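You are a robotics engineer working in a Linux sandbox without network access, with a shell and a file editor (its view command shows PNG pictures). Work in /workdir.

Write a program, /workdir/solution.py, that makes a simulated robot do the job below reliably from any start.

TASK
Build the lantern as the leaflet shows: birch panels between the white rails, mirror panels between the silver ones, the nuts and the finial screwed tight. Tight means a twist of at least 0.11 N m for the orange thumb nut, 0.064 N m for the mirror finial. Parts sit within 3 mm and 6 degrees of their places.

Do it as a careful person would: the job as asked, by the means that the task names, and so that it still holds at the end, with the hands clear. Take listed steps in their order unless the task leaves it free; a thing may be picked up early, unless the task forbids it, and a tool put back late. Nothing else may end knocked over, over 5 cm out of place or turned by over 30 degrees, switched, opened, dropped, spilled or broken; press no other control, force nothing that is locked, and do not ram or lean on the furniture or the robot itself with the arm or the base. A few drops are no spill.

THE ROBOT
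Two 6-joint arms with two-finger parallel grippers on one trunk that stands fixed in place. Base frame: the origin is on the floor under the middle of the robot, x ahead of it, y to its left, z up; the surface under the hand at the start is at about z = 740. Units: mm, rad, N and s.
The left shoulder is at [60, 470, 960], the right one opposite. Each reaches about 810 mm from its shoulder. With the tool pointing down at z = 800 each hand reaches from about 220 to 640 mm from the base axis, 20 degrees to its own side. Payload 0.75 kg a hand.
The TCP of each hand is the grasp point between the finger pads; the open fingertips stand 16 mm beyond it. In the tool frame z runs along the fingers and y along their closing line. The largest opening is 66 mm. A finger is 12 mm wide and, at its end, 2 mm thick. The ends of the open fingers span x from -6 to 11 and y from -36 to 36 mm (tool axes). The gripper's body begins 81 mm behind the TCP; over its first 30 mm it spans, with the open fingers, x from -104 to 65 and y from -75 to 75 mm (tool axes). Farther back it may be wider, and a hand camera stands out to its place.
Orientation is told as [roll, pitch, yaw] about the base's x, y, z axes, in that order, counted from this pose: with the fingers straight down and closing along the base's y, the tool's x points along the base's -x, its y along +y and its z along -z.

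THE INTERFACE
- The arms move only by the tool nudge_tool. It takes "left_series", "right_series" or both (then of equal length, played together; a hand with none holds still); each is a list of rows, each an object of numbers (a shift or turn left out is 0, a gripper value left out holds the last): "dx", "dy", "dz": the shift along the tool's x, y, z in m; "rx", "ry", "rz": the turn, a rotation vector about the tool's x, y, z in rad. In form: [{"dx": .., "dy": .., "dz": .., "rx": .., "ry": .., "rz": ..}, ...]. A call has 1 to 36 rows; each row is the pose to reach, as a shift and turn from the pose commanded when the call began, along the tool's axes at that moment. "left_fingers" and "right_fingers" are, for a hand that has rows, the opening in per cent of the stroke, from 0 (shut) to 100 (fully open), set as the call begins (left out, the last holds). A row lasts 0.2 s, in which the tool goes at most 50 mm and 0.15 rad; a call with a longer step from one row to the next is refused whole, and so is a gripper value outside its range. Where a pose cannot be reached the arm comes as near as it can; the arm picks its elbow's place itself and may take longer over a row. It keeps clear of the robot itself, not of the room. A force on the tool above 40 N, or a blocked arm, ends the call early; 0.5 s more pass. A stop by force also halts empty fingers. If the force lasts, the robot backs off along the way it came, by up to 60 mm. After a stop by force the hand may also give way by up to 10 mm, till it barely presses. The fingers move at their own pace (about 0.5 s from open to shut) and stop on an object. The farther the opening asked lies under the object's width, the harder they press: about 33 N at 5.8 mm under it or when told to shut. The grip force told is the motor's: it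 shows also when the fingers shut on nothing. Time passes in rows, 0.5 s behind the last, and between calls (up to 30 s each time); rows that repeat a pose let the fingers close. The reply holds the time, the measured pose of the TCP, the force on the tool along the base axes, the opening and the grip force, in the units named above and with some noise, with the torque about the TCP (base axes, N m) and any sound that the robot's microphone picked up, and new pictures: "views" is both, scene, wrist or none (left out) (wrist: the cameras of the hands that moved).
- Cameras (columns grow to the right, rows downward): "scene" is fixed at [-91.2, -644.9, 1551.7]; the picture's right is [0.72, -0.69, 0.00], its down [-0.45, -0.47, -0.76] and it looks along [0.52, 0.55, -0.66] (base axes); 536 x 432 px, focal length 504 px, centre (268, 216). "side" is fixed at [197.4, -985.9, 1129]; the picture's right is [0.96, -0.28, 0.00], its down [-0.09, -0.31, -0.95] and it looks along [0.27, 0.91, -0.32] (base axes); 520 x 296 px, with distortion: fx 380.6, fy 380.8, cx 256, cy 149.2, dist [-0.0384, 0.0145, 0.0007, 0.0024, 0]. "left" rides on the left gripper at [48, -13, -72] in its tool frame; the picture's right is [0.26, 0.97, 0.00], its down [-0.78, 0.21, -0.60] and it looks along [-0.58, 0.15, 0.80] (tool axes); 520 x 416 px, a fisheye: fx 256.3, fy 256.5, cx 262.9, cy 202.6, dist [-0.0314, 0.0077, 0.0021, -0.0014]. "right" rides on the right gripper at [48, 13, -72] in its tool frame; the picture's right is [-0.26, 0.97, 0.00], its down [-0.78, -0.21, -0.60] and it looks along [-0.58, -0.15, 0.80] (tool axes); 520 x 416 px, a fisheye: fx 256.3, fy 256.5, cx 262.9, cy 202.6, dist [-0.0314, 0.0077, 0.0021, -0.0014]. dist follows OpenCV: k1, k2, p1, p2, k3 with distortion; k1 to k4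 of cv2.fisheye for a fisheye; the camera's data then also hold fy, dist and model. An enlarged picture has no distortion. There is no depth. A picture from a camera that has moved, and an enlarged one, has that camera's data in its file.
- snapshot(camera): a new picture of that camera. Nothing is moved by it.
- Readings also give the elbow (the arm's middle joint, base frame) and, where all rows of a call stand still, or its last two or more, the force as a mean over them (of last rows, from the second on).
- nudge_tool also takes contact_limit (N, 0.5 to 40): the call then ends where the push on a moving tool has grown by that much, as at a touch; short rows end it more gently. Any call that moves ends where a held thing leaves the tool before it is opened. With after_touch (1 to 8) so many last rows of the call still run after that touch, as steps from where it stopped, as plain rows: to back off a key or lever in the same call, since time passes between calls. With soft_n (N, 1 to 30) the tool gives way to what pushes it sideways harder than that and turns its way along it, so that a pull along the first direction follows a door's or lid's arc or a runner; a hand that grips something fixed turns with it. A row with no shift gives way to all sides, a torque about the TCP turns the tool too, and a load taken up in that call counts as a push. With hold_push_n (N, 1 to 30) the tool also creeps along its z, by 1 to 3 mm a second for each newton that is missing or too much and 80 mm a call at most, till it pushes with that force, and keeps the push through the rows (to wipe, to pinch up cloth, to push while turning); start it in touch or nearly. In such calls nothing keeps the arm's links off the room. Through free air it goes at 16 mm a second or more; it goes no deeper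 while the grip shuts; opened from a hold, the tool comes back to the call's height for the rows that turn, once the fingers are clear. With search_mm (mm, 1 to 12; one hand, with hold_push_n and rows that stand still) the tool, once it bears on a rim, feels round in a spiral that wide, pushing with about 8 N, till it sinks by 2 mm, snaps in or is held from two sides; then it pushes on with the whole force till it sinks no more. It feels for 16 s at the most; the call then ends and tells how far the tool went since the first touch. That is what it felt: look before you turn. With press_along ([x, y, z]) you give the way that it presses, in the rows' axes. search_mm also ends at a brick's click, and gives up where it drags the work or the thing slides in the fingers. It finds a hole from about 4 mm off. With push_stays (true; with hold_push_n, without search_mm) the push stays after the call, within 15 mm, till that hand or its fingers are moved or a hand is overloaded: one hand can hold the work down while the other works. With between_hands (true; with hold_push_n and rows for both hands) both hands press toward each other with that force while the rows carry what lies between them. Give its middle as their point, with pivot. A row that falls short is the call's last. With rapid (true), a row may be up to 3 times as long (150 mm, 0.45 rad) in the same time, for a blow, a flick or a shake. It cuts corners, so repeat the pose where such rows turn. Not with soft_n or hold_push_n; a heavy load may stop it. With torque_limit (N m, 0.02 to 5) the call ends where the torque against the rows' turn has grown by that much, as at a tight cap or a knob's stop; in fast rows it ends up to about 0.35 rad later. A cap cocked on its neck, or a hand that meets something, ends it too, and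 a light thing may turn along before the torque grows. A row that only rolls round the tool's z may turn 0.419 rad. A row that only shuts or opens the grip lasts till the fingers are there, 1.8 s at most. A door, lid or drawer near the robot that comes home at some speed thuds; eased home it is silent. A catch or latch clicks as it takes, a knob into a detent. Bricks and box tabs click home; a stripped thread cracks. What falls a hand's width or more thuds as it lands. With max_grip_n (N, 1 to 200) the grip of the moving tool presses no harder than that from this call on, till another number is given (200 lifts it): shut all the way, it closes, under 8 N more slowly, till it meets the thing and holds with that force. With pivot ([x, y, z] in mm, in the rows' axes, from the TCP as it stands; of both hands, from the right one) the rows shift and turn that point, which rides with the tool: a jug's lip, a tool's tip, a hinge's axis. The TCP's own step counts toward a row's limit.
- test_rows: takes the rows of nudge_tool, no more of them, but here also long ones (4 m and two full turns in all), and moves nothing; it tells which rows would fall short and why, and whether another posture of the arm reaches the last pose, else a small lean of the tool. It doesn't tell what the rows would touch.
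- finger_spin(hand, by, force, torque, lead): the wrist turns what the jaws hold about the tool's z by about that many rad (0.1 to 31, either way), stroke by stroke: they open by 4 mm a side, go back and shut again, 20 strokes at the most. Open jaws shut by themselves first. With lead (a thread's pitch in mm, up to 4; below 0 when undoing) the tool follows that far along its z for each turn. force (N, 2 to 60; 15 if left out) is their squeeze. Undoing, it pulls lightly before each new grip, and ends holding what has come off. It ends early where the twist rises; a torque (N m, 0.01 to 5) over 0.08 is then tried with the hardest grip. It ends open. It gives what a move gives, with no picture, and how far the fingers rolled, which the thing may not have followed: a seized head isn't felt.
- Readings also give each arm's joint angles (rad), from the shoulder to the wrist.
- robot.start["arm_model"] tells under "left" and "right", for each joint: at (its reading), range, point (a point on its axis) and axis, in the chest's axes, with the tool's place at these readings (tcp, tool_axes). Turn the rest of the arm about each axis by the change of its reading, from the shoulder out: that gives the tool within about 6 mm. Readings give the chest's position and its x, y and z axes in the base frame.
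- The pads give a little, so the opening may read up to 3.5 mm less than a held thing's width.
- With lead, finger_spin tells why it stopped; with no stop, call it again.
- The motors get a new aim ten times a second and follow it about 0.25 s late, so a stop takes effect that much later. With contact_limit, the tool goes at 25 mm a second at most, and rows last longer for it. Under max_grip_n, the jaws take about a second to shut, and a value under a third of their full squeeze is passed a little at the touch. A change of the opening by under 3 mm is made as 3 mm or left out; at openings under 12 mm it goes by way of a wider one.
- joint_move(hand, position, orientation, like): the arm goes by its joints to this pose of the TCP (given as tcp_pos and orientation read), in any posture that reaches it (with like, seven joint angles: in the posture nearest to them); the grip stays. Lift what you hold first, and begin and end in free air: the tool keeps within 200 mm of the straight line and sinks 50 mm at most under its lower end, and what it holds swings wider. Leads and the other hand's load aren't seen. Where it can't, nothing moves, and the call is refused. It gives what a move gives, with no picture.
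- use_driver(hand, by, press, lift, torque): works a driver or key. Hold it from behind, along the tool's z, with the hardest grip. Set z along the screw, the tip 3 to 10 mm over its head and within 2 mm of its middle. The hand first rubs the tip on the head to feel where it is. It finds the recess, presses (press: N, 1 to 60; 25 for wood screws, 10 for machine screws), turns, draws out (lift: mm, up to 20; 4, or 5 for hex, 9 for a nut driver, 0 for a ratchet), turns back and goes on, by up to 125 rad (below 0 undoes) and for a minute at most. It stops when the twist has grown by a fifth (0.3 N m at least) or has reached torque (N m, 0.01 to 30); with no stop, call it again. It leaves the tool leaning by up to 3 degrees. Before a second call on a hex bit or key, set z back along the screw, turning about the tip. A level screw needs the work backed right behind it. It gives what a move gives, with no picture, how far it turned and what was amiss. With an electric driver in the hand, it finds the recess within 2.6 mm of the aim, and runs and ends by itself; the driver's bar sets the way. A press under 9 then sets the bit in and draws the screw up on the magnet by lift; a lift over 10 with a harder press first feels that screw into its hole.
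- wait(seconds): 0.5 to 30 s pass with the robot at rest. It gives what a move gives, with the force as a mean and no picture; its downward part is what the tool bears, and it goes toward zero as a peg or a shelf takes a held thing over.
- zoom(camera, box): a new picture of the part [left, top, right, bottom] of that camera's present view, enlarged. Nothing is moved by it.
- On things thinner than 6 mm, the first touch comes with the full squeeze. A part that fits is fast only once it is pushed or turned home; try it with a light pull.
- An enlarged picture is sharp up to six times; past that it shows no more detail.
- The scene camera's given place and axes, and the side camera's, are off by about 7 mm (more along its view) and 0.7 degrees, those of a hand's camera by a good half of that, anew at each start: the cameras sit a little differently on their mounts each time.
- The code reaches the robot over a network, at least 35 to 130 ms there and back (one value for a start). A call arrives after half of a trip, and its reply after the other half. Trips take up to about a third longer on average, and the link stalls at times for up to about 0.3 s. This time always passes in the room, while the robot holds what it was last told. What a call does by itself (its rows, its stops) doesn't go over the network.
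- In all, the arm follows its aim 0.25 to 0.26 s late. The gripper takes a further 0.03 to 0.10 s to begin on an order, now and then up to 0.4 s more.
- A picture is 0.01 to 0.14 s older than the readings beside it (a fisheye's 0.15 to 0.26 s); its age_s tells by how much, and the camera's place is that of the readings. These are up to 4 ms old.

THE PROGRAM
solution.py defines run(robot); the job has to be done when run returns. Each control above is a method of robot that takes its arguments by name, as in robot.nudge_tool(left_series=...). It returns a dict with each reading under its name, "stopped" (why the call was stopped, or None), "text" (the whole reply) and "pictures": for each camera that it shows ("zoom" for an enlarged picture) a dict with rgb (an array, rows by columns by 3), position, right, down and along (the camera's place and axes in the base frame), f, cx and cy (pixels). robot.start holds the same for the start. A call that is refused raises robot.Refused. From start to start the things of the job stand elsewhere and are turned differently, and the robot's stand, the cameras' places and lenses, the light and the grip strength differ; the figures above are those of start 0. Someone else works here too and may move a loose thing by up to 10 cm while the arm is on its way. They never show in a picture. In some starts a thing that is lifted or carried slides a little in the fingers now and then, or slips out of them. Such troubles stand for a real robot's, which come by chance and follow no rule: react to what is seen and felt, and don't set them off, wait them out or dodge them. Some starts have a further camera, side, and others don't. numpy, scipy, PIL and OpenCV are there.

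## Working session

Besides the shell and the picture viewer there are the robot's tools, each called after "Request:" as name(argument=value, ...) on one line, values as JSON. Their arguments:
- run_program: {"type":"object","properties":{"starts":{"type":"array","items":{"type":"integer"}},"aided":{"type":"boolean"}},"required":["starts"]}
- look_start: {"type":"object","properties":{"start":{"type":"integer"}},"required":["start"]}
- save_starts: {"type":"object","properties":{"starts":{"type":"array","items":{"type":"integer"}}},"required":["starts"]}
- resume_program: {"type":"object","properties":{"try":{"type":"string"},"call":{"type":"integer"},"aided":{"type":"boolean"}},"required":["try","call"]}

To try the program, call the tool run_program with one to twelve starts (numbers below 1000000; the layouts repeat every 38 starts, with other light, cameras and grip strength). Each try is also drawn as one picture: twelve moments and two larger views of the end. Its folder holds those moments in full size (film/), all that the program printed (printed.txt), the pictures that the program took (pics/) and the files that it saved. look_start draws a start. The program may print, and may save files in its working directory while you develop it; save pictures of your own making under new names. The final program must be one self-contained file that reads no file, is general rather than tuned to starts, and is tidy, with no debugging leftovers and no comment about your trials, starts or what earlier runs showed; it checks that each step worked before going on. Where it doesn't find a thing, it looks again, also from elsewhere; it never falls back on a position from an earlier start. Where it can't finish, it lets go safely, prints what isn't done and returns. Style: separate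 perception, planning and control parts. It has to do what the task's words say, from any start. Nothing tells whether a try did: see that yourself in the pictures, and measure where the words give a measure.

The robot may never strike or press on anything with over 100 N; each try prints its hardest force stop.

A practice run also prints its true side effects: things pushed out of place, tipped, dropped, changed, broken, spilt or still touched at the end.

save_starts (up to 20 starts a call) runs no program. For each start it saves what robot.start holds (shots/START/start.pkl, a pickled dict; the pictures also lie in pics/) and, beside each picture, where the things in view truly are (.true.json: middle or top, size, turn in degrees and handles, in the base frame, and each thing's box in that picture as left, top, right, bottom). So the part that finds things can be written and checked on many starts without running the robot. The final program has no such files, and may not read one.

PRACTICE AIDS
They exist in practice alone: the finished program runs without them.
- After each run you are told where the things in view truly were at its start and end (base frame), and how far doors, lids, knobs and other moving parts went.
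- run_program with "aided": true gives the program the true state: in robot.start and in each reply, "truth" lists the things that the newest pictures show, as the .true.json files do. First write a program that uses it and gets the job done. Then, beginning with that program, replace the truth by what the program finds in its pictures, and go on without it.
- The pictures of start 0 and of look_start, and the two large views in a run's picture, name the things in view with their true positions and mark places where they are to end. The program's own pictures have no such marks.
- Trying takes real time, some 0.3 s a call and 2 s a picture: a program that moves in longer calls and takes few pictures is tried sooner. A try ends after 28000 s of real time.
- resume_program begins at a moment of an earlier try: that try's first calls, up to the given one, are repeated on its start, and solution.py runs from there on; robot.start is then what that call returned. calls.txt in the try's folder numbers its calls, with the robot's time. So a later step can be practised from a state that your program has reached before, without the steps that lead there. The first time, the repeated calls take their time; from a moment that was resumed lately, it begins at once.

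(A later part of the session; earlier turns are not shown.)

```bash
cd /workdir && cat src/i_grasps.py src/k_control.py
```

```text
# ======================================================================
# Planning: which hand takes a part, and how
# ======================================================================

Stance = namedtuple("Stance", "cost side grasp pose tool")
Move = namedtuple("Move", "cost thing take place put")

PLAY_TO_TAKE, PLAY_TO_LEAVE = 18., 10.
LEAST_GAP = 2.
WORST_COST, DETOUR_COST = 14., 2.


def along(pose, aside, up):
    """The shift that takes a part from its place to a point of the way out."""
    return shift(*aside * pose[:3, 0] + [0, 0, up])


def strain(q):
    """How awkward a posture is: stretched out, twisted, or with the wrist nearly straight."""
    return max(0., 0.95 - q[2]) * 3 + max(0., 0.6 - q[4]) * 4 + abs(q[3]) * 0.4 + abs(q[5]) * 0.15


def least_gap(room, tools, opening, enough):
    """The least gap round the hand along straight lines through some poses."""
    least = np.inf
    for start, end in zip(tools, tools[1:]):
        done, length = 0., gap(start, end)[0]
        while least >= enough and done < length:
            here = room.clearance(blend(start, end, done / length), opening, low=True)
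            least, done = min(least, here), done + max(5., 1.5 * here)
    return least


def stance(room, place, grasp, play, limit=np.inf, enough=LEAST_GAP):
    """The best way to stand at a place with a grasp, at a cost under a limit; None if there is none."""
    reached = []
    for turn, skew in itertools.product(place.turns, place.skews):
        pose = place.pose @ turn
        tool = pose @ grasp.tool @ shift(*PAD) @ turn_x(skew) @ shift(*-PAD)
        low = room.readings(tool)
        high = None if low is None else room.readings(along(pose, *place.way[-1]) @ tool)
        if high is not None and np.abs(high - low).max() < 1.:
            reached.append(Stance(max(strain(low), strain(high)) + abs(skew) * 12, room.side, grasp, pose, tool))
    best = None
    for option in sorted(reached, key=lambda option: option.cost):
        if option.cost >= limit:
            break
        tool, opening = option.tool, min(grasp.width + play, STROKE)
        least = least_gap(room, [tool, shift(z=place.way[-1][1]) @ tool], opening, enough)
        if least >= enough and len(place.way) > 1:
            tools = [tool] + [along(option.pose, *step) @ tool for step in place.way]
            least = min(least, least_gap(room, tools, grasp.width, enough))
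        cost = option.cost + max(0., 7 - least) * 0.15
        if least >= enough and cost < limit:
            best, limit = option._replace(cost=cost), cost
    return best


def plan_move(rooms, kind, starts, place, limit):
    """The easiest way for one hand to carry a part to a place; `starts` maps parts to their places."""
    best = None
    for grasp, room in itertools.product(kind.grasps, rooms):
        if grasp.cost >= limit:
            break
        put = stance(room, place, grasp, PLAY_TO_LEAVE, limit - grasp.cost)
        for thing, start in starts.items() if put else ():
            take = stance(room, start, grasp, PLAY_TO_TAKE, 2 * (limit - grasp.cost - put.cost))
            if take:
                limit = grasp.cost + put.cost + take.cost / 2
                best = Move(limit, thing, take, place, put)
    return best


def stopovers(world, kind):
    """Where a part may wait for another grasp: a panel in a free slot, the others on the mat."""
    solids = world.solids()
    if kind in PANELS:
        slots = [slot(kind, side) for side in range(6)]
        return [place for place in slots if solids.distance(apply(place.pose, [(0, 0, 50)]))[0] > 5]
    spots = [world.from_robot(ahead, aside, 0) for ahead in range(-135, 100, 35) for aside in range(-280, 281, 35)
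             if ahead - kind.radius > World.MAT_NEAR]
    spots = [spot for spot in spots if solids.distance(np.array([spot + [0, 0, 5]]))[0] > kind.radius + 38]
    spots.sort(key=lambda spot: max(np.linalg.norm(spot - world.calibration.shoulder(side)) for side in SIDES))
    yaws = np.arange(0, 360 / kind.folds, 30) * DEG if kind.folds else [0.]
    return [Place(kind, shift(*spot) @ turn_z(yaw), kind.turns, [(0, 45)]) for spot in spots[:12:2] for yaw in yaws]


def in_slot(pose):
    return pose[2, 3] > PLATE_TOP / 2 and abs(np.hypot(*pose[:2, 3]) - SLOT) < 3


def pickup(kind, pose):
    """Where a loose part stands, as a place to take it from. A panel may be taken askew from its holder."""
    if in_slot(pose):
        return Place(kind, pose, kind.turns, [(0, POST_TOP - FLOOR + 10)])
    if kind in PANELS:
        return Place(kind, pose, kind.turns, [(0, 36)], skews=np.array([0, -4, 4, -8, 8]) * DEG)
    return Place(kind, pose, kind.turns, [(0, 50)])


def plan_detour(rooms, world, starts, seat, limit):
    """The first leg of the easiest way to a seat by a stopover. Its cost is that of both legs."""
    best = None
    for stop in stopovers(world, seat.kind):
        again = {None: pickup(seat.kind, stop.pose)}
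        second = gap(stop.pose, seat.pose)[0] > 10 and plan_move(rooms, seat.kind, again, seat, limit - 0.5)
        first = second and plan_move(rooms, seat.kind, starts, stop, limit - second.cost)
        if first:
            best = first._replace(cost=first.cost + second.cost)
            limit = best.cost - 0.5
    return best


def plan_next(world, seat):
    """Which loose part goes to a seat, and its next move: straight there if that is easy enough."""
    rooms, things = [world.room(side) for side in SIDES], world.loose(seat.kind)
    waiting = [thing for thing in things if in_slot(thing.pose)]
    starts = {thing: pickup(thing.kind, thing.pose) for thing in waiting or things}
    best = plan_move(rooms, seat.kind, starts, seat, WORST_COST)
    if best is None or best.cost > DETOUR_COST + 1.2:
        best = plan_detour(rooms, world, starts, seat, best.cost - DETOUR_COST if best else WORST_COST) or best
    if best is None:
        raise Trouble("no way to bring the %s to its place" % seat.kind.name)
    return best


def plan_put(world, side, load, places):
    """The first of some places to which a hand can bring what it holds, and its stance there."""
    room, grasp = world.room(side), Grasp(inverse(load.in_hand), load.width, 0.)
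    for place in places:
        put = stance(room, place, grasp, PLAY_TO_LEAVE, enough=-0.5)
        if put:
            return place, put
    raise Trouble("no place for the %s as it is held" % load.thing.kind.name)


# ======================================================================
# Control: the arms
# ======================================================================

class Link:
    """Passes calls on to the robot and keeps the newest readings."""

    def __init__(self, robot):
        self.robot, self.reply = robot, robot.start

    def call(self, name, **arguments):
        reply = getattr(self.robot, name)(**arguments)
        if "left_tcp_pos" in reply:
            self.reply = reply
        return reply

    def pose(self, side):
        roll, pitch, yaw = self.reply[side + "_orientation"]
        return shift(*self.reply[side + "_tcp_pos"]) @ turn_z(yaw) @ turn_y(pitch) @ turn_x(roll) @ TOOL_DOWN

    def joints(self, side):
        """The joints' readings, refined by the reading of the tool's pose."""
        q = np.delete(self.reply[side + "_joint angles"], 2)
        weights = 1 / np.r_[[0.17] * 3, [0.8e-3] * 3]
        slopes = jacobian(side, q) * weights[:, None]
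        miss = to_twist(inverse(forward(side, q)) @ self.pose(side)) * weights
        return q + np.linalg.solve(slopes.T @ slopes + np.eye(6) / 0.6e-3 ** 2, slopes.T @ miss)


class Play:
    """How far each joint rests from its command: it sags, and friction holds it back.

    `bearing` is 1 or -1 for a joint that is being dragged one way or the other. What the rough
    model misses is learnt on the way, by a small Kalman filter for each of the three big joints.
    """

    SAG = np.array([0, 3.0, 2.2, 6., 6., 6.]) * 1e-3
    FRICTION = np.array([2.8, 3., 9., 4., 4., 5.]) * 1e-3
    FRICTION_UNDER_LOAD = np.array([0, 1.7, 0, 0, 0, 0]) * 1e-3
    JERK = np.array([0.7, 0.7, 2.5]) * 1e-3
    TAKE_UP = 1.2e-3

    def __init__(self, side):
        self.side, self.bearing = side, np.zeros(6)
        self.learnt = np.zeros((6, 2))
        self.cov = np.tile(np.diag([3e-3, 2e-3]) ** 2, (6, 1, 1))

    def lag(self, q):
        torques = weight_torques(self.side, q)
        friction = self.FRICTION + self.FRICTION_UNDER_LOAD * np.abs(torques) + self.learnt[:, 1]
        return self.SAG * torques + self.learnt[:, 0] - self.bearing * friction

    def command(self, previous, q):
        """The command that takes the joints on from one posture to the next."""
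        self.bearing = np.clip(self.bearing + (q - previous) / self.TAKE_UP, -1, 1)
        self.doubt(np.abs(q - previous).max() * 4e-5)
        return q - self.lag(q)

    def doubt(self, variance):
        self.cov += np.diag([1., 0.15]) * variance * (self.cov[:, :1, :1] < 3e-3 ** 2 + 10 * variance)

    def learn(self, miss, noise):
        for joint in np.flatnonzero(np.abs(self.bearing[:3]) == 1):
            slope, cov = np.array([1., -self.bearing[joint]]), self.cov[joint]
            gain = cov @ slope / (slope @ cov @ slope + noise ** 2 + self.JERK[joint] ** 2)
            self.learnt[joint] += gain * miss[joint]
            self.cov[joint] = cov - np.outer(gain, slope @ cov)


class Drive:
    """Moves one arm so that its joints' readings follow a path.

    The robot takes steps from its last command, so that command is kept count of. After a stop it
    is only guessed, and the drive isn't `sure` till it is restarted.
    """

    ROW_TIME = 0.2

    def __init__(self, link, side):
        self.link, self.side, self.play = link, side, Play(side)
        self.goal = self.command = self.q
        self.sure = False

    @property
    def q(self):
        return self.link.joints(self.side)

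    @property
    def opening(self):
        return self.link.reply[self.side + "_gripper_width"]

    def _rest_at(self, q):
        self.play.bearing[:] = 0
        self.goal, self.command = q, q - self.play.lag(q)

    def restart(self, q):
        """Commands a posture outright. For free air."""
        self._rest_at(q)
        aim = forward(self.side, self.command)
        r = aim @ TOOL_DOWN
        orientation = [np.arctan2(r[2, 1], r[2, 2]), -np.arcsin(r[2, 0]), np.arctan2(r[1, 0], r[0, 0])]
        reply = self.link.call("joint_move", hand=self.side, position=aim[:3, 3].tolist(),
                               orientation=[float(angle) for angle in orientation], like=np.insert(q, 2, 0).tolist())
        self.sure = not reply["stopped"]

    def resume(self):
        """Takes up the count after the robot has moved or stopped by itself."""
        self.play.doubt(5e-3 ** 2)
        self._rest_at(self.q)
        self.sure = False

    def timed(self, path, speed):
        """One posture a row along a path, gently gaining and losing speed."""
        path = np.array([self.goal] + list(path))
        path = np.vstack([path[:1]] + [np.linspace(a, b, 2 + int(np.abs(b - a).max() / 0.08))[1:]
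                                       for a, b in zip(path, path[1:])])
        tools = [forward(self.side, q) for q in path]
        steps = np.c_[[gap(a, b) for a, b in zip(tools, tools[1:])], np.abs(np.diff(path, axis=0)).max(1)]
        limits = np.array([speed, min(0.68, speed / 120), min(1.1, speed / 50)]) * self.ROW_TIME
        rows = np.r_[0, np.cumsum((steps / limits).max(1) + 1e-9)]
        for count in itertools.count(max(1, int(rows[-1]))):
            middles = np.arange(count) + 0.5
            paces = np.minimum(1, np.minimum(middles / 1.5, (count - middles) / 2))
            if paces.sum() >= rows[-1]:
                marks = np.cumsum(paces) / paces.sum() * rows[-1]
                return list(np.array([np.interp(marks, rows, column) for column in path.T]).T)

    def _nudge(self, twists, opening=None, **options):
        rows = [dict(zip(("dx", "dy", "dz", "rx", "ry", "rz"), (twist / [1e3, 1e3, 1e3, 1, 1, 1]).tolist()))
                for twist in twists]
        if opening is not None:
            options[self.side + "_fingers"] = float(np.clip(100 * opening / STROKE, 0, 100))
        reply = self.link.call("nudge_tool", **{self.side + "_series": rows}, **options)
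        if reply["stopped"]:
            self.resume()
        return reply

    def send(self, postures, **options):
        """Plays one posture a row. Returns the last reply; after a stop the rest is left out."""
        commands = [self.play.command(*pair) for pair in zip([self.goal, *postures], postures)]
        self.goal = postures[-1]
        return self._command(commands, **options)

    def _command(self, commands, **options):
        aims, self.command = [forward(self.side, self.command)], commands[-1]
        for command in commands:
            aim = forward(self.side, command)
            parts = int(max(np.array(gap(aims[-1], aim)) / [49, 0.147])) + 1
            aims += [blend(aims[-1], aim, part / parts) for part in range(1, parts + 1)]
        while True:
            twists = [to_twist(inverse(aims[0]) @ aim) for aim in aims[1:37]]
            twists = list(itertools.takewhile(lambda twist: np.linalg.norm(twist[3:]) < 2.9, twists))
            reply, aims = self._nudge(twists, **options), aims[len(twists):]
            if reply["stopped"] or len(aims) == 1:
                return reply

    def follow(self, path, speed=220., rest=0, free=True, **options):
        """Follows a path of postures, and rests for some rows. In `free` air it learns the play."""
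        postures = self.timed(path, speed)
        reply = self.send(postures + postures[-1:] * rest, **options)
        if free and not reply["stopped"]:
            self.play.learn(self.q - self.goal, 0. if speed <= 40 else 4e-3)
        return reply

    def work_fingers(self, opening, **options):
        return self._nudge([np.zeros(6)], opening, **options)

    def trim(self, step, rows=1):
        """Turns some joints by a small step from where they are, and lets the others rest.

        A joint that has stuck harder than expected gets its step on top of its last command.
        """
        self.goal, self.play.bearing = self.q + step, np.sign(step)
        expected, further = self.goal - self.play.lag(self.goal), self.command + step
        end = np.where(step * (further - expected) > 0, further, expected)
        start = np.where(step == 0, end, self.command + np.sign(step) * np.maximum(abs(end - self.command) - abs(step), 0))
        return self._command(list(np.linspace(start, end, rows + 1)[1:]))

    def relax(self):
        """Takes any push off, by commanding the posture that the arm is in."""
        self.play.bearing[:] = 0
        self.goal = self.q
        return self.send([self.goal])
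```

```bash
cd /workdir && cat src/l_arm.py src/m_start.py src/n_look.py
```

```text
class Arm:
    """One arm with its hand and camera, working in the world's axes."""

    def __init__(self, link, side, world):
        self.link, self.side, self.world = link, side, world
        self.drive = Drive(link, side)
        self.lens = View(link.robot.start["pictures"][side])
        self.other = self.load = None

    @property
    def calibration(self):
        return self.world.calibration

    @property
    def tool(self):
        return self.calibration.tool(self.side, self.drive.q)

    @property
    def goal(self):
        return self.calibration.tool(self.side, self.drive.goal)

    @property
    def held(self):
        """The pose of what the hand holds."""
        return self.tool @ self.load.in_hand

    def holding(self, pose):
        """The tool's pose at which what the hand holds is at a pose."""
        return pose @ inverse(self.load.in_hand)

    @property
    def hand(self):
        return Hand(self.side, self.drive.q, self.drive.opening, self.load)

    def room(self, *without, alone=False):
        return self.world.room(self.side, [] if alone else [self.other.hand], without)

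    def readings(self, tool):
        q = self.calibration.readings(self.side, tool)
        if q is None:
            raise Trouble("a pose is out of reach")
        return q

    def line(self, *tools):
        """The postures along straight lines through poses of the tool."""
        path = []
        for start, end in zip((self.goal, *tools), tools):
            count = int(max(np.array(gap(start, end)) / [8, 0.05])) + 1
            path += [self.readings(blend(start, end, step / count)) for step in range(1, count + 1)]
        return path

    def _check(self, reply):
        """Raises what went wrong in a move, if anything did."""
        if self.load and self.drive.opening < max(1., self.load.width - 4.5):
            lost, self.load = self.load.thing, None
            lost.pose = self.tool
            raise Lost(lost, "the %s slipped out of the fingers" % lost.kind.name)
        if reply["stopped"]:
            raise Trouble("the %s arm was stopped: %s" % (self.side, reply["stopped"]))

    def glide(self, *tools, **options):
        """Goes along straight lines through poses of the tool."""
        self._check(self.drive.follow(self.line(*tools), **options))

    def travel(self, q, opening=None, **options):
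        """Goes to a posture by a free way."""
        widest = max(self.drive.opening, opening or 0)
        route = self.room().route(self.drive.goal, q, widest, self.load)
        if route is None:
            raise Blocked("no free way for the %s arm" % self.side)
        self._check(self.drive.follow(route, opening=opening, **options))
        off = np.abs(self.drive.q - q).max()
        note("travel", self.side, len(route), off * 1e3, self.drive.sure)
        if off > 0.04 or not self.drive.sure:
            self.drive.restart(q)

    def _step_to(self, point, target):
        """The turns of the three big joints that take a point of the hand to a target."""
        q, step = self.drive.q, np.zeros(6)
        for _ in range(3):
            tool = self.calibration.tool(self.side, q + step)
            slopes = tool[:3, :3] @ (adjoint(shift(*-point)) @ jacobian(self.side, q + step))[:3, :3]
            step[:3] += np.linalg.solve(slopes, target - apply(tool, point))
        return step, slopes

    def aim(self, point, target, hover, tolerance, tries=6):
        """Sets a point of the hand over a target, so that the shoulder alone can take it there.

        Only the shoulder moves without jerks, and the wrist's joints are the worst.
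        """
        for _ in range(tries):
            step, slopes = self._step_to(point, target)
            sideways = slopes[:2] - np.outer(slopes[:2, 1], slopes[2] / slopes[2, 1])
            misses = np.linalg.norm(sideways, axis=0) * np.abs(step[:3])
            height = slopes[2, 1] * -step[1]
            note("aim", self.side, misses * np.sign(step[:3]), height)
            step[:3] *= misses > np.array([0.7, np.inf, 1.]) * tolerance
            if abs(height - hover) > hover / 2:
                step[1] = (hover - height) / slopes[2, 1]
            if not step.any():
                break
            self._check(self.drive.trim(step))

    def dip(self, point, height):
        """Takes a point of the hand to a height with the shoulder alone."""
        here = apply(self.tool, point)
        rate = self._step_to(point, here)[1][2, 1]
        step = np.array([0, (height - here[2]) / rate, 0, 0, 0, 0])
        self._check(self.drive.trim(step, rows=1 + int(abs(height - here[2]) / 4)))

    def grip(self, force=200.):
        self.drive.work_fingers(0., max_grip_n=force)

    def let_go(self, opening):
        self.load = None
        self.drive.work_fingers(opening)

    def view_of(self, picture):
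        q = self.drive.q
        tool = self.calibration.tool(self.side, q)
        blockers = [fingers(self.drive.opening).grown(1.5).at(tool),
                    hand_solids(self.other.side, self.other.drive.opening).grown(1.5).at(self.other.tool)]
        view = View(picture, tool @ self.calibration.mount[self.side], self.calibration.camera_cov(self.side, q),
                    Solids.join(blockers))
        view.side, view.q = self.side, q
        return view

    def wide_picture(self):
        return self.link.call("snapshot", camera=self.side)["pictures"][self.side]

    def wide_view(self):
        return self.view_of(self.wide_picture())

    def close_view(self, points):
        """An enlarged view that takes in the given points, as far as the camera can."""
        pixels = self.lens.pixels(apply(inverse(self.calibration.camera(self.side, self.drive.q)), points))
        size = np.array(self.lens.rgb.shape[1::-1])
        low, high = np.clip(pixels.min(0), 0, size), np.clip(pixels.max(0), 0, size)
        half = np.clip((high - low).max() / 2 + 6, 42, size.min() / 2)
        middle = np.clip((low + high) / 2, half, size - half)
        frame = np.r_[middle - half, middle + half].tolist()
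        return self.view_of(self.link.call("zoom", camera=self.side, box=frame)["pictures"]["zoom"])


# ======================================================================
# The job: getting one's bearings
# ======================================================================

MAT_LEVEL = 750.
# Swing, tilt and roll of the tool (degrees) and the camera's distance for the views of the base.
CALIBRATION_VIEWS = ((0, 15, 0, 250), (0, 15, 70, 230), (-10, 25, 130, 230), (35, 30, -20, 240),
                     (0, 15, -70, 230), (-35, 30, 20, 240), (0, 42, 0, 250))


class Bench:
    """Both arms, and what is known about the table."""

    def __init__(self, robot):
        self.link = Link(robot)
        self.world = World(Calibration(shift(450, 0, MAT_LEVEL)))
        self.arms = {side: Arm(self.link, side, self.world) for side in SIDES}
        self.arms["left"].other, self.arms["right"].other = self.arms["right"], self.arms["left"]

    @property
    def calibration(self):
        return self.world.calibration

    @staticmethod
    def high_posture(side, swing, reach, tilt):
        """A posture high over the table, swung from straight ahead toward the other arm."""
        azimuth = SIGN[side] * swing * DEG
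        place = SHOULDER[side] + [reach * np.cos(azimuth), reach * np.sin(azimuth), 50]
        return backward(side, shift(*place) @ lean(azimuth, tilt * DEG))

    def park(self, arm):
        arm.travel(self.high_posture(arm.side, 25, 330, 5))

    def go(self, arm, q, then=(), **options):
        """Takes an arm to a posture. The other gives way if it bars that, or the tool's poses after it."""
        room = arm.room()
        if any(room.crowded(tool) for tool in (self.calibration.tool(arm.side, q), *then)):
            self.park(arm.other)
        try:
            arm.travel(q, **options)
        except Blocked:
            self.park(arm.other)
            arm.travel(q, **options)

    def wake(self):
        for side, arm in self.arms.items():
            arm.drive.restart(self.high_posture(side, 25, 330, 5))

    def spot_base(self, arm):
        """Looks for the base from high up. Returns the view, and the base's pose in it."""
        for swing, reach, tilt in ((52, 520, 20), (35, 500, 15), (70, 540, 25), (50, 400, 10), (52, 600, 35)):
            arm.drive.follow([self.high_posture(arm.side, swing, reach, tilt)], opening=STROKE, rest=2)
            view = arm.wide_view()
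            view.cov = np.zeros((6, 6))
            base = find_base(view, 0.)
            if base is not None:
                return view, base
        raise Trouble("the base isn't to be seen")

    def adopt_base(self, view, base):
        """Makes the base's axes the world's, with the long rods where the model has them."""
        view = copy.copy(view)
        view.pose, view.blockers = inverse(base) @ view.pose, view.blockers.at(inverse(base))
        if long_rods_swapped([view]):
            base = base @ turn_z(60 * DEG)
        base = inverse(self.calibration.root) @ base
        self.world.calibration = Calibration(shift(*base[:2, 3], MAT_LEVEL) @ turn_z(heading(base[:2, 0])))

    def anchor(self, view, hiding=()):
        """Corrects a view's camera pose by the base in it, and learns from that. True if it could."""
        probe = view.among(*(thing.solids for thing in self.world.things[1:]), *hiding)
        probe.cov = np.zeros((6, 6))
        result = fit(BASE, np.eye(4), carry(view.pose, view.cov), [probe])
        note("anchor", view.side, result.match, result.count, to_twist(result.pose) / [1, 1, 1, DEG, DEG, DEG])
        if result.match < 0.5 or result.count < 50:
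            return False
        view.pose, view.blockers = inverse(result.pose) @ view.pose, view.blockers.at(inverse(result.pose))
        view.cov = carry(inverse(view.pose), result.cov)
        self.calibration.saw_base(view.side, view.q, view.pose,
                                  adjoint(view.pose).T @ result.information @ adjoint(view.pose))
        return True

    def renewed(self, view):
        """A view with its camera's pose as the calibration now has it."""
        pose = self.calibration.camera(view.side, view.q)
        view = copy.copy(view)
        view.blockers = view.blockers.at(pose @ inverse(view.pose))
        view.pose, view.cov = pose, self.calibration.camera_cov(view.side, view.q)
        return view

    def calibrate(self, arm, first):
        """Shows an arm's camera the base from several sides. Returns those views."""
        view, base = self.spot_base(arm)
        camera = inverse(base) @ view.pose
        if first:
            self.adopt_base(view, base)
        expected = self.calibration.camera(arm.side, view.q)
        camera = min((turn_z(k * 60 * DEG) @ camera for k in range(6)), key=lambda pose: gap(pose, expected)[1])
        self.calibration.saw_base(arm.side, view.q, camera, np.linalg.inv(carry(inverse(camera), spread(0.6, 0.4))))
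        views, pictures = [], []
        for swing, tilt, roll, distance in CALIBRATION_VIEWS:
            q = look_posture(arm.room(), (0, 0, PLATE_TOP), distance, *np.array([swing, tilt, roll]) * DEG)
            if q is not None:
                arm.travel(q, rest=1)
                pictures.append(arm.wide_picture())
                view = arm.view_of(pictures[-1])
                if self.anchor(view):
                    views.append(view)
        mount = find_mount(arm.side, pictures) if len(views) >= 4 else None
        if mount is None:
            raise Trouble("the %s camera could not be calibrated" % arm.side)
        self.calibration.saw_fingers(arm.side, *mount)
        return views


# ======================================================================
# The job: looking for parts and at them
# ======================================================================

class Lookout(Bench):
    """Finds the parts, and measures them on the mat, in the hand and in their places."""

    SURVEY = {"right": ((-110, -30), (-110, -200), (-110, -380), (90, -380), (90, -200), (90, -30)),
              "left": ((-110, 30), (-110, 200), (-110, 350), (90, 350), (90, 200), (90, 30))}
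    MAT = box((-190, 170), (-470, 410), (0,))

    def missing(self):
        things = self.world.things + [arm.load.thing for arm in self.arms.values() if arm.load]
        return Counter(KIT) - Counter(thing.kind for thing in things)

    def look_over(self, arm, spots, distance, swing=0.):
        views = []
        for spot in spots:
            q = look_posture(arm.room(alone=True), spot, distance, swing, -5 * DEG)
            if q is not None:
                self.go(arm, q, opening=STROKE, rest=1)
                views.append(arm.wide_view())
                self.anchor(views[-1])
        return views

    def take_stock(self, views, region):
        """Adds what is missing to the known things, as far as the views show it in a region."""
        views = [self.renewed(view).among(self.world.solids()) for view in views]
        keep("stock", views=views, region=region, wanted=self.missing(), root=self.calibration.root, truth=Dev.truth)
        for kind, pose in find_things(views, region, self.missing(), self.world.solids()):
            self.world.things.append(Thing(kind, pose))
            if kind in PANELS:
                self.world.things.append(Thing(HOLDER, pose, placed=True))
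        note("missing", {kind.name: count for kind, count in self.missing().items()})

    def survey(self, views=()):
        """Looks over the whole mat, again from elsewhere while something is missing."""
        views = list(views)
        for distance, swing, offset in ((340, 0, 0), (270, 25, 45), (290, -25, -45)):
            for side, arm in self.arms.items():
                spots = [self.world.from_robot(ahead + offset / 2, aside + offset, 0) for ahead, aside in self.SURVEY[side]]
                views += self.look_over(arm, spots, distance, swing * DEG)
            self.take_stock(views[-16:], apply(shift(*-self.calibration.root[:3, 3]) @ self.calibration.root, self.MAT))
            if not self.missing():
                break

    def search(self, place):
        """Looks for what is missing: round a place first, then everywhere."""
        arm = min(self.arms.values(), key=lambda arm: np.linalg.norm(place - self.calibration.shoulder(arm.side)))
        spots = corners(4, 80., 0.) + [*place[:2], 0]
        self.take_stock(self.look_over(arm, spots, 280.), box((-140, 140), (-140, 140), (0,)) + place)
        if self.missing():
            self.survey()

    def check_on(self, arm, thing):
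        """Measures a loose part with the camera of the hand that is about to take it."""
        kind = thing.kind
        view = arm.close_view(apply(thing.pose, kind.skin * [1.1, 1.1, 1])).among(self.world.solids([thing]))
        turn = 3 / kind.radius / DEG if kind.folds else 0.01
        result = fit_seen(kind, thing.pose, spread((3, 3, 0.5), (0.2, 0.2, turn)), view)
        note("seen", kind.name, result.match, result.count, tw(inverse(thing.pose) @ result.pose))
        keep("seen", views=[view], kind=kind, pose=result.pose, guess=thing.pose)
        if result.match < 0.5 or result.count < 20:
            raise Lost(thing, "the %s isn't where it was" % kind.name)
        thing.pose = levelled(result.pose)

    def anchored_view(self, arm, points, hiding):
        """An enlarged view of some points, with its camera's pose taken from a view of the base."""
        whole = arm.close_view(prism(6, PLATE_RADIUS, PLATE_TOP, RAIL_TOP))
        self.anchor(whole, hiding)
        view = arm.close_view(points)
        view.blockers = view.blockers.at(whole.pose @ inverse(view.pose))
        view.pose, view.cov = whole.pose, whole.cov
        return view.among(self.world.solids())

    def _refit_load(self, arm, views, slide, turn):
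        kind = arm.load.thing.kind
        cov = carry(inverse(arm.load.in_hand) @ shift(*PAD), spread(slide, turn))
        result = fit(kind, arm.held, cov, views)
        note("held", kind.name, len(views), result.match, result.count, result.pose[:3, 3] - arm.held[:3, 3], tw(inverse(arm.held) @ result.pose)[3:], np.sqrt(np.diag(result.cov))[:3])
        keep("held", views=views, kind=kind, pose=result.pose, guess=arm.held, cov=cov)
        if result.match < 0.5 or result.count < 15:
            return False
        arm.load = arm.load._replace(in_hand=inverse(arm.tool) @ result.pose)
        return True

    def check_load(self, arm):
        """Measures how a part sits in the hand, with that hand's camera."""
        view = arm.close_view(apply(arm.held, arm.load.thing.kind.skin * [1.2, 1.2, 1])).among(self.world.solids())
        view.cov = spread(0.1, 0.05)
        if not any(self._refit_load(arm, [view], (slide, 0.6, slide), (2, turn, 1.5)) for slide, turn in ((2, 3), (6, 12))):
            raise Trouble("the %s can't be made out in the hand" % arm.load.thing.kind.name)

    def check_aim(self, arm):
        """Measures where a held part is over the base, with both cameras."""
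        kind = arm.load.thing.kind
        points, hiding = apply(arm.held, kind.skin * [1.2, 1.2, 1]), [kind.solids.at(arm.held).grown(2)]
        views = [self.anchored_view(looker, points, hiding) for looker in (arm, arm.other)]
        if not self._refit_load(arm, views, 1.2, 1.5):
            self.check_load(arm)

    def check_place(self, kind, pose):
        """Measures a part that has been put in a place. Returns its pose, or None if it isn't about there."""
        points = apply(pose, kind.skin * [1.2, 1.2, 1.1])
        views = [self.anchored_view(arm, points, [kind.solids.at(pose).grown(2)]) for arm in self.arms.values()]
        result = fit(kind, pose, spread((1, 1, 3), (1.5, 1.5, 1.5 if kind.folds else 0.01)), views)
        note("placed", kind.name, result.match, result.count, tw(inverse(pose) @ result.pose), np.sqrt(np.diag(result.cov))[:3])
        keep("placed", views=views, kind=kind, pose=result.pose, guess=pose)
        return result.pose if result.match > 0.45 else None
```

```bash
cd /workdir && cat src/o_build.py dev/harness.py dev/e9.py dev/e11.py dev/lib.py dev/layouts.py tmp/p1.py build.sh
```

```text
# ======================================================================
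# The job: taking parts and putting them in their places
# ======================================================================

class Builder(Lookout):
    """Works through the leaflet."""

    TRIES = 8
    HOVER, PROBE, CAUGHT = 7., 5.5, 1.5
    PECKS = ((0, 0), (0, 0), (1, 0), (-1, 0), (0, 1), (0, -1))

    def __init__(self, robot):
        super().__init__(robot)
        self.todo = []

    def prepare(self):
        self.wake()
        views = []
        for side in ("right", "left"):
            views += self.calibrate(self.arms[side], first=not views)
            self.park(self.arms[side])
        steps = leaflet(white_sides(views))
        self.todo = [seat for step in steps for seat in
                     sorted(step, key=lambda seat: -seat.pose[:3, 3] @ self.world.from_robot(1, 0, 0))]
        self.survey(views[::4])

    def build(self):
        while self.todo:
            self.fill(self.todo[0])
            self.todo.pop(0)

    def fill(self, seat):
        """Brings a part to its seat, trying again after what goes wrong."""
        for _ in range(self.TRIES):
            checkpoint(self, seat.kind.name)
            try:
                if self.advance(seat):
                    return
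            except Trouble as trouble:
                note("TROUBLE", trouble)
                self.recover(trouble)
        raise Trouble("the %s could not be put in its place" % seat.kind.name)

    def recover(self, trouble):
        for arm in self.arms.values():
            self.back_out(arm)
        if isinstance(trouble, Lost):
            if trouble.thing in self.world.things:
                self.world.things.remove(trouble.thing)
            self.search(trouble.thing.pose[:3, 3])

    def back_out(self, arm):
        """Takes a hand straight up from wherever it is."""
        arm.drive.relax()
        arm.drive.follow(arm.room(alone=True).climb(arm.drive.goal, arm.drive.opening, arm.load), speed=60., free=False)

    def advance(self, seat):
        """One move toward filling a seat. True if it is filled."""
        arm = next((arm for arm in self.arms.values() if arm.load), None)
        if arm:
            places = [seat] + stopovers(self.world, seat.kind)
        else:
            if not self.world.loose(seat.kind):
                self.survey()
            move = plan_next(self.world, seat)
            note("PLAN", seat.kind.name, move.take.side, move.cost, np.arccos(-move.take.tool[2, 2]) / DEG, move.place is seat, move.place.pose[:3, 3])
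            arm, places = self.take(move), [move.place]
        thing = arm.load.thing
        place = self.put(arm, places)
        thing.placed = place is seat
        return thing.placed

    def take(self, move):
        """Picks a part up. Returns the arm that holds it."""
        thing, arm, width = move.thing, self.arms[move.take.side], move.take.grasp.width
        thing.pose, rise = move.take.pose, pickup(thing.kind, thing.pose).way[-1][1]
        above = shift(z=min(rise, 50)) @ move.take.tool
        self.go(arm, arm.readings(above), [move.take.tool], opening=STROKE, rest=1)
        self.check_on(arm, thing)
        tool = thing.pose @ inverse(move.take.pose) @ move.take.tool
        if gap(tool, move.take.tool)[0] > 8:
            raise Trouble("the %s has moved" % thing.kind.name)
        arm.drive.work_fingers(min(STROKE, width + PLAY_TO_TAKE))
        arm.glide(shift(z=min(rise, 50) - 8) @ tool, shift(z=self.HOVER) @ tool, speed=45.)
        arm.aim(PAD, apply(tool, PAD), self.HOVER, 0.8, tries=3)
        arm.dip(PAD, apply(tool, PAD)[2])
        arm.grip()
        note("gripped", arm.drive.opening, tw(inverse(tool) @ arm.tool), self.link.reply[arm.side + "_finger_force"])
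        if not max(1., width - 4.5) < arm.drive.opening < width + 3:
            arm.let_go(min(STROKE, width + PLAY_TO_TAKE))
            raise Lost(thing, "the fingers missed the %s" % thing.kind.name)
        self.world.things.remove(thing)
        arm.load = Load(thing, inverse(move.take.grasp.tool), width)
        arm.glide(shift(z=rise) @ tool, speed=45., free=False)
        return arm

    def put(self, arm, places):
        """Puts what a hand holds at the first of some places that it can reach. Returns that place."""
        thing = arm.load.thing
        for _ in range(3):
            place, put = plan_put(self.world, arm.side, arm.load, places)
            way = [along(put.pose, *step) @ put.pose for step in reversed(place.way)]
            tools = [arm.holding(pose) for pose in way + [put.pose]]
            if place.mouth:
                self.watch(arm, place, tools)
            self.go(arm, arm.readings(tools[0]), tools, rest=1)
            self.check_load(arm)
            if gap(arm.holding(put.pose), put.tool)[0] < 5:
                break
        if place.mouth:
            self.watch(arm, place, tools)
            self.engage(arm, place, put.pose, way)
        self.lower(arm, put.pose)
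        thing.pose = levelled(arm.held, 0.) if place.mouth is None else put.pose
        self.release(arm, place)
        if place.mouth:
            seen = self.check_place(thing.kind, put.pose)
        self.world.things.append(thing)
        return place

    def watch(self, arm, place, tools):
        """Sets the other arm's camera where it sees a part meet its place."""
        watcher, kind = arm.other, place.kind
        hands = [Hand(arm.side, arm.readings(tool), STROKE, arm.load) for tool in tools]
        room = self.world.room(watcher.side, hands + [arm.hand])
        meeting = shift(z=place.mouth - place.pose[2, 3] + self.HOVER)
        points = apply(meeting @ tools[-1] @ arm.load.in_hand, kind.skin[kind.skin[:, 2] < 12])
        blockers = Solids.join([self.world.solids(), hand_solids(arm.side, arm.load.width).at(meeting @ tools[-1])])
        sight = points.mean(0) - (meeting @ tools[-1] @ self.calibration.mount[arm.side])[:3, 3]
        sight /= np.linalg.norm(sight)
        best = watch_posture(room, points, blockers, sight)
        if best is None:
            return
        camera = watcher.tool @ self.calibration.mount[watcher.side]
        ray = apply(inverse(camera), points.mean(0))
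        stays = (room.clearance(watcher.tool, STROKE) > 15 and ray[1] < 0.25 * ray[2] and np.hypot(*ray[:2]) < 0.6 * ray[2]
                 and watch_merit(camera, points, blockers, sight) > best[0] - 0.3)
        note("watch", best[0], stays)
        if not stays:
            try:
                watcher.travel(best[1], opening=STROKE)
            except Blocked:
                self.park(watcher)

    def engage(self, arm, place, pose, way):
        """Brings a held part down its way till its place has caught it."""
        for here, there in zip(way, way[1:]):
            arm.glide(arm.holding(here), arm.holding(there), speed=60.)
        hover = levelled(pose, place.mouth + self.HOVER + 1)
        for offset in self.PECKS:
            arm.glide(arm.holding(hover), speed=40., rest=1)
            self.check_aim(arm)
            if gap(arm.held, hover)[1] > 1 * DEG or gap(arm.held, hover)[0] > 3:
                arm.glide(arm.holding(hover), speed=40.)
            tip = arm.load.in_hand[:3, 3]
            arm.aim(tip, np.r_[apply(pose, (*offset, 0))[:2], place.mouth + 0.5], self.HOVER, 0.5)
            arm.dip(tip, place.mouth - self.PROBE)
            note("PECK", place.kind.name, offset, arm.held[:3, 3] - [*pose[:2, 3], place.mouth], tw(inverse(pose) @ arm.held)[3:])
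            if arm.held[2, 3] < place.mouth - self.CAUGHT:
                return
        raise Trouble("the %s doesn't go into its place" % place.kind.name)

    def lower(self, arm, pose):
        """Lowers a held part, stage by stage, till it is pressed lightly on its seat."""
        end = pose[2, 3] - 3
        while True:
            height = max(end, arm.held[2, 3] - 28)
            arm.glide(arm.holding(levelled(pose, height)), speed=35., free=False)
            note("lower", height, arm.held[:3, 3] - pose[:3, 3], tw(inverse(pose) @ arm.held)[3:], self.link.reply[arm.side + "_force"])
            if height == end or arm.held[2, 3] > height + 8:
                return

    def release(self, arm, place):
        arm.drive.relax()
        arm.let_go(min(STROKE, arm.load.width + PLAY_TO_LEAVE))
        arm.glide(shift(z=min(45., place.way[-1][1] + 15)) @ arm.goal, speed=50., rest=1)
        arm.drive.work_fingers(STROKE)


# ---------------- development harness ----------------
import os, pickle, time, traceback, io, sys, json
cv2.setNumThreads(1)
np.set_printoptions(precision=2, suppress=True, linewidth=200)
START = int(os.getcwd().rsplit('start', 1)[1]) if 'start' in os.getcwd() else -1
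class Dev:
    calls = 0; t = 0.; truth = None; t0 = time.time()
def note(*a):
    with open('log.txt', 'a') as f:
        f.write('%4d %6.1f ' % (Dev.calls, Dev.t) + ' '.join('%.2f' % x if isinstance(x, (float, np.floating)) else str(x) for x in a) + '\n')
class Pick(pickle.Pickler):
    def persistent_id(s, o):
        if isinstance(o, Spy): return '@robot'
        if isinstance(o, (type, Model)) or callable(o):
            for k, v in globals().items():
                if v is o and (not isinstance(o, type) or o.__module__ == __name__): return k
class Unpick(pickle.Unpickler):
    def persistent_load(s, k): return Dev.robot if k == '@robot' else globals()[k]
def dump(name, obj):
    with open(name, 'wb') as f: Pick(f).dump(obj)
def undump(name):
    with open(name, 'rb') as f: return Unpick(f).load()
def keep(tag, **k):
    with open('keep.pkl', 'ab') as f: Pick(f).dump(dict(k, tag=tag, call=Dev.calls))
def kept(run):
    out = []
    with open(run + '/keep.pkl', 'rb') as f:
        while f.peek(1): out.append(Unpick(f).load())
    return out
def _slim(self):
    d = dict(self.__dict__); d['rgb'] = cv2.imencode('.png', np.rint(self.rgb).clip(0, 255).astype(np.uint8), [cv2.IMWRITE_PNG_COMPRESSION, 1])[1]; return d
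def _fat(self, d):
    self.__dict__.update(d); self.rgb = cv2.imdecode(d['rgb'], 1).astype(np.float32)
View.__getstate__, View.__setstate__ = _slim, _fat
View.__copy__ = lambda self: (v := object.__new__(View), v.__dict__.update(self.__dict__))[0]
class Spy:
    def __init__(s, robot):
        s.r = robot; s.start = robot.start; s.Refused = robot.Refused; Dev.robot = s; Dev.truth = robot.start.get('truth')
    def __getattr__(s, n):
        def f(**a):
            Dev.calls += 1
            r = getattr(s.r, n)(**a); Dev.t = r.get('t', Dev.t); Dev.truth = r.get('truth') or Dev.truth
            extra = [l for l in r['text'].split('\n') if not l.startswith(('t:', 'left_', 'right_', 'chest', 'left joints', 'right joints'))]
            if n not in ('zoom', 'snapshot') and (extra or r['stopped']): note('TEXT', n, r['stopped'], ' | '.join(extra)[:600])
            with open('calls.pkl', 'ab') as g: pickle.dump((Dev.calls, n, a, {k: v for k, v in r.items() if k not in ('pictures', 'text')}), g)
            return r
        return f
Dev.robot = None
def checkpoint(obj, name=''):
    dump('cp%04d.pkl' % Dev.calls, obj); note('CHECKPOINT', name, 'cpu', time.process_time(), 'wall', time.time() - Dev.t0)
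def resumed(robot):
    if robot.start['t'] < 0.5: return None
    path = open('/workdir/tmp/resume.txt').read().strip()
    Dev.calls = int(path[-8:-4]); obj = undump(path); note('RESUMED', path)
    return obj
def truth(bench, name):
    return [(apply(bench.calibration.root, t['centre']), t) for t in Dev.truth if name in t['name']]
def run(robot):
    robot = Spy(robot)
    try: main(robot)
    except Exception:
        note(traceback.format_exc()); print(traceback.format_exc()[-400:])
    note('END cpu', time.process_time(), 'wall', time.time() - Dev.t0)
def tw(p): return to_twist(p) / [1, 1, 1, DEG, DEG, DEG]
def main(robot):
    b = resumed(robot)
    if b is None: b = Builder(robot); b.prepare()
    while b.todo and b.todo[0].kind is not NUT:
        b.fill(b.todo[0]); b.todo.pop(0)
    checkpoint(b, 'end')
def tr(b, name='nut'):
    return [(p.round(1), t['yaw'], t['tilt']) for p, t in truth(b, name)]
def F(b, arm):
    r = b.link.reply; s = arm.side; T = b.calibration.root[:3, :3] @ r[s + '_wrist_torque']
    return 'Fz %.1f Tz %.2f T6 %.3f w %.1f grip %.1f' % (r[s + '_force'][2], T[2], T @ arm.tool[:3, 2], r[s + '_gripper_width'], r[s + '_finger_force'])
def stroke_range(room, centre, tool):
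    ok = [room.readings(shift(*centre) @ turn_z(a * DEG) @ tool) for a in range(-180, 540, 5)]
    best, start = (0, 0), None
    for k, q in enumerate(ok + [None]):
        good = q is not None and q[2] > .55 and abs(q[5]) < 2.75 and q[4] > .45
        if start is not None and (not good or np.abs(q - ok[k - 1]).max() > .5):
            if k - 1 - start > best[1] - best[0]: best = (start, k - 1)
            start = None
        if good and start is None: start = k
    return (-180 + 5 * best[0]) * DEG, (-180 + 5 * best[1]) * DEG
def main(robot):
    b = resumed(robot)
    if b is None: b = Builder(robot); b.prepare(); checkpoint(b, 'ready')
    V = START // 38; tilt = (0, 0, 30, 50)[V]
    seats = [s for s in b.todo if s.kind is NUT]
    thing = min(b.world.loose(NUT), key=lambda t: np.linalg.norm(apply(inverse(b.calibration.root), t.pose[:3, 3])[:2] - [315, -255]))
    seat = min(seats, key=lambda s: s.pose[:3, 3] @ b.world.from_robot(1, 0, 0)) if V < 2 else max(seats, key=lambda s: s.pose[:3, 3] @ b.world.from_robot(1, 0, 0))
    room = b.world.room('right'); rod = seat.pose[:2, 3]; top = seat.mouth
    grasp = [g for g in NUT.grasps if round(np.arccos(min(1, -g.tool[2, 2])) / DEG) == tilt][0]
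    lo, hi = stroke_range(room, (*rod, top + 8), grasp.tool); note('range', lo / DEG, hi / DEG)
    take = stance(room, pickup(NUT, thing.pose), grasp, PLAY_TO_TAKE)
    arm = b.take(Move(0, thing, take, seat, None))
    if V == 0: hi = (lo + hi) / 2
    at = lambda a, z: shift(*rod, z) @ turn_z(a)
    tools = [arm.holding(at(a, top + z)) for a, z in ((hi, 22), (hi, 0), (lo, 0), ((lo + hi) / 2, 0))]
    b.watch(arm, seat, tools[:1] + tools[2:] + tools[1:2]); b.go(arm, arm.readings(tools[0]), tools, rest=1); b.check_load(arm)
    def seat_it(a):
        arm.glide(arm.holding(at(a, top + 8)), speed=80., rest=1); b.check_aim(arm); tip = arm.load.in_hand[:3, 3]
        arm.aim(tip, np.r_[rod, top], 7, 0.4); arm.dip(tip, top - 5)
        note('PECK', arm.held[:3, 3] - [*rod, top], tr(b), F(b, arm))
    def path(a, c, z, in_hand): return [arm.readings(at(x, z) @ inverse(in_hand)) for x in np.linspace(a, c, 2 + int(abs(a - c) / .1))]
    def look(tag):
        v = arm.other.close_view(apply(at(0, top), prism(6, 25, -15, 30))).among(b.world.solids())
        r = fit(NUT, at(0, S.z), spread((1, 1, 1.5), (.5, .5, .01)), [v]); keep('look', views=[v], kind=NUT, pose=r.pose, guess=at(0, S.z))
        if r.match > .5: S.z = r.pose[2, 3]
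        note(tag, 'z %.2f m %.2f' % (r.pose[2, 3] - top, r.match), tr(b), 'tool', apply(arm.tool, S.tip) - [*rod, top], F(b, arm))
    class S: z = top - 1; tip = arm.load.in_hand[:3, 3]
    if V == 0:
        seat_it(hi); checkpoint(b, 'on rod')
        for by in (1.5, 3., 6., 12., 12.):
            r = b.link.call('finger_spin', hand=arm.side, by=by, lead=1., torque=0.15, force=15); look('SPIN %g' % by)
            if r['stopped']: break
        return
    for amount in (40, 90, 90, 200):
        seat_it(hi); a = max(lo, hi - amount * DEG); in_hand = arm.load.in_hand
        arm.drive.follow(path(hi, a, top - 5, in_hand), speed=80., free=False); look('TURN %.0f' % ((hi - a) / DEG))
        z = arm.held[2, 3]; arm.dip(S.tip, z + 7); note('PULL', arm.held[2, 3] - z, F(b, arm))
        if arm.held[2, 3] - z < 2.5: break
    else: return
    checkpoint(b, 'engaged')
    arm.drive.follow(path(a, lo, S.z, in_hand), speed=80., free=False); look('REST')
    arm.load = None; a = lo; grips = iter([10] * 30); tight = 0
    for k in range(22):
        g = 10 if tight < 1 else (10, 6, 15, 22, 200, 200)[tight]
        q = path(a, hi, S.z, in_hand); arm.drive.send([arm.drive.goal] * 2 + arm.drive.timed(q, 200.), opening=40.)
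        e0 = tw(inverse(arm.goal) @ arm.tool); arm.grip(g)
        opts = dict(torque_limit=0.13) if tight < 1 else {}
        end = lo if tight < 1 else hi - 35 * DEG
        r = arm.drive.follow(path(hi, end, S.z, in_hand), speed=80. if tight < 1 else 25., free=False, **opts)
        a = hi + (heading((arm.tool @ in_hand)[:2, 0]) - hi + .3) % (2 * np.pi) - .3 - 2 * np.pi * (abs(heading((at(-hi, 0) @ arm.tool @ in_hand)[:2, 0])) > .2)
        note('regrip', e0); look('STROKE g %g turned %.0f' % (g, (hi - a) / DEG))
        if r['stopped'] or tight: tight += 1
        if tight > 5: break
import glob,pickle,time,sys,os
SRC=''.join(open(f).read() for f in sorted(glob.glob('/workdir/src/[a-z]_*.py')))
for a in sys.argv[1:]:
    if a.startswith('SCALE='): SRC=SRC.replace('SCALE = 1.008',a)
open('/workdir/tmp/all.py','w').write(SRC)
exec(compile(SRC,'/workdir/tmp/all.py','exec'))
np.set_printoptions(precision=2,suppress=True,linewidth=170)
from PIL import Image
sys.path.insert(0,'/workdir')
from mont import mont
def oldload(path):
    L=pickle.load(open(path+'/log.pkl','rb'))
    for e in L:
        for p in (e['reply'].get('pictures') or {}).values(): p['rgb']=cv2.imdecode(p['rgb'],1)
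    return L
def draw(view,model,pose,sc=1.,im=None,col=(255,0,0),gamma=1.):
    if im is None: im=cv2.resize((255*(view.rgb/255)**gamma).clip(0,255).astype(np.uint8),None,fx=sc,fy=sc,interpolation=cv2.INTER_CUBIC)
    if model is None: return im
    E=visible_edges(model,pose,view)
    for u in (view.pixels(apply(inverse(view.pose)@pose,E[:,:3]))+.5)*sc-.5:
        cv2.circle(im,(int(u[0]*16),int(u[1]*16)),10,col,-1,cv2.LINE_AA,4)
    return im
def sheet(ims,cols=3,sc=1,out='/workdir/tmp/a.png'): mont([Image.fromarray(i) for i in ims],out,cols,sc)
exec(open('/workdir/dev/harness.py').read())
def note(*a): print(' '.join('%.2f' % x if isinstance(x, (float, np.floating)) else str(x) for x in a))
np.set_printoptions(precision=2,suppress=True,linewidth=170)
def calls(run):
    out=[]
    with open(run+'/calls.pkl','rb') as f:
        while f.peek(1): out.append(pickle.load(f))
    return out
def replay(run):
    """(call, side, joint command path, q reading, reply, args)"""
    aim={}; out=[]; L=Link.__new__(Link)
    for n,name,a,r in calls(run):
        if name=='joint_move':
            ro,p,y=a['orientation']; s=a['hand']; aim[s]=shift(*a['position'])@turn_z(y)@turn_y(p)@turn_x(ro)@TOOL_DOWN
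            L.reply=r; out.append((n,s,np.array([backward(s,aim[s])]),L.joints(s),r,a))
        if name=='nudge_tool':
            for s in SIDES:
                if s+'_series' in a and s in aim:
                    P=[aim[s]@from_twist(np.array([w[k] for k in ('dx','dy','dz','rx','ry','rz')])*[1e3,1e3,1e3,1,1,1]) for w in a[s+'_series']]
                    aim[s]=P[-1]; L.reply=r; Q=[backward(s,p) for p in P]
                    if all(q is not None for q in Q): out.append((n,s,np.array(Q),L.joints(s),r,a))
    return out
def scatter(x,y,xl,yl,title='',col=None,size=(380,260),grid=5,lines=False):
    im=np.full((size[1],size[0],3),255,np.uint8); f=lambda a,b:(int((a-xl[0])/(xl[1]-xl[0])*size[0]),int((yl[1]-b)/(yl[1]-yl[0])*size[1]))
    gx,gy=grid if isinstance(grid,tuple) else (grid,grid)
    for g in np.arange(np.ceil(xl[0]/gx)*gx,xl[1],gx): cv2.line(im,f(g,yl[0]),f(g,yl[1]),(0,0,0) if abs(g)<1e-9 else (220,220,220))
    for g in np.arange(np.ceil(yl[0]/gy)*gy,yl[1],gy): cv2.line(im,f(xl[0],g),f(xl[1],g),(0,0,0) if abs(g)<1e-9 else (220,220,220))
    for k,(a,b) in enumerate(zip(x,y)):
        cv2.circle(im,f(a,b),2,(255,0,0) if col is None else col[k],-1)
        if lines and k: cv2.line(im,f(x[k-1],y[k-1]),f(a,b),(150,150,150))
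    cv2.putText(im,title,(3,12),0,.4,(0,0,0)); cv2.rectangle(im,(0,0),(size[0]-1,size[1]-1),(0,0,0)); return im
import json
LAY=json.load(open('/workdir/tmp/layouts.json'))
def layout(s):
    o,T=LAY[str(s)]; cal=Calibration(shift(441+o[0],-16+o[1],750)@turn_z(60*DEG)); w=World(cal)
    def add(kind,x,y,yaw=0): w.things.append(Thing(kind,cal.root@shift(x,y,750)@turn_z(yaw*DEG)))
    for x,y in ((315,135),(315,215),(315,295),(375,175),(375,255),(375,335)): add(POST,x+o[0],y+o[1])
    for y in (145,235,325): add(BIRCH,470+o[0],y+o[1]); add(MIRROR,555+o[0],y+40+o[1])
    for y in (-255,-305,-355): add(NUT,315+o[0],y+o[1])
    add(FINIAL,385+o[0],-280+o[1],7*s)
    for k,n in ((CANDLE,'battery candle'),(FRAME,'top frame'),(ROOF,'lantern roof')): add(k,*T[n][0])
    return w
def describe(w,m):
    t=m.goal@m.grasp.tool; q=w.calibration.readings(m.side,t)
    return '%s%d%s:%.1f'%(m.side[0],round(np.arccos(-t[2,2])/DEG),'r' if t[2,0]>1e-3 else '',m.cost)
exec(open('/workdir/dev/lib.py').read()); exec(open('/workdir/dev/layouts.py').read())
def ds(st): return '%s%d%s'%(st.side[0],round(np.arccos(-st.grasp.tool[2,2])/DEG),'r' if st.grasp.tool[2,0]>1e-3 else '')+('s' if gap(st.pose@st.grasp.tool,st.tool)[1]>.01 else '')
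for s in [int(a) for a in sys.argv[1].split(',')]:
    w=layout(s); t0=time.time(); out=[]
    for step in leaflet([1,3,5]):
        out.append('|')
        for st in sorted(step,key=lambda st:-st.pose[:3,3]@w.from_robot(1,0,0)):
            for k in range(3):
                try: m=plan_next(w,st); th=m.thing
                except Trouble: out.append('--'); th=w.loose(st.kind)[0]; break
                stop=m.place is not st
                out.append(ds(m.take)+':%.1f'%m.cost+('+' if stop else ''))
                if not stop: break
                th.pose=m.put.pose; th.slot=m.place if m.place.mouth else None
            th.pose,th.placed=st.pose,True
    print(s,LAY[str(s)][0],*out,'t%.0f'%(time.time()-t0),flush=True)
#!/bin/bash
cd /workdir; cat src/[a-z]_*.py dev/harness.py dev/$1.py > solution.py; python3 -m pyflakes solution.py 2>/dev/null | head; python3 -c "exec(open('solution.py').read())"
```

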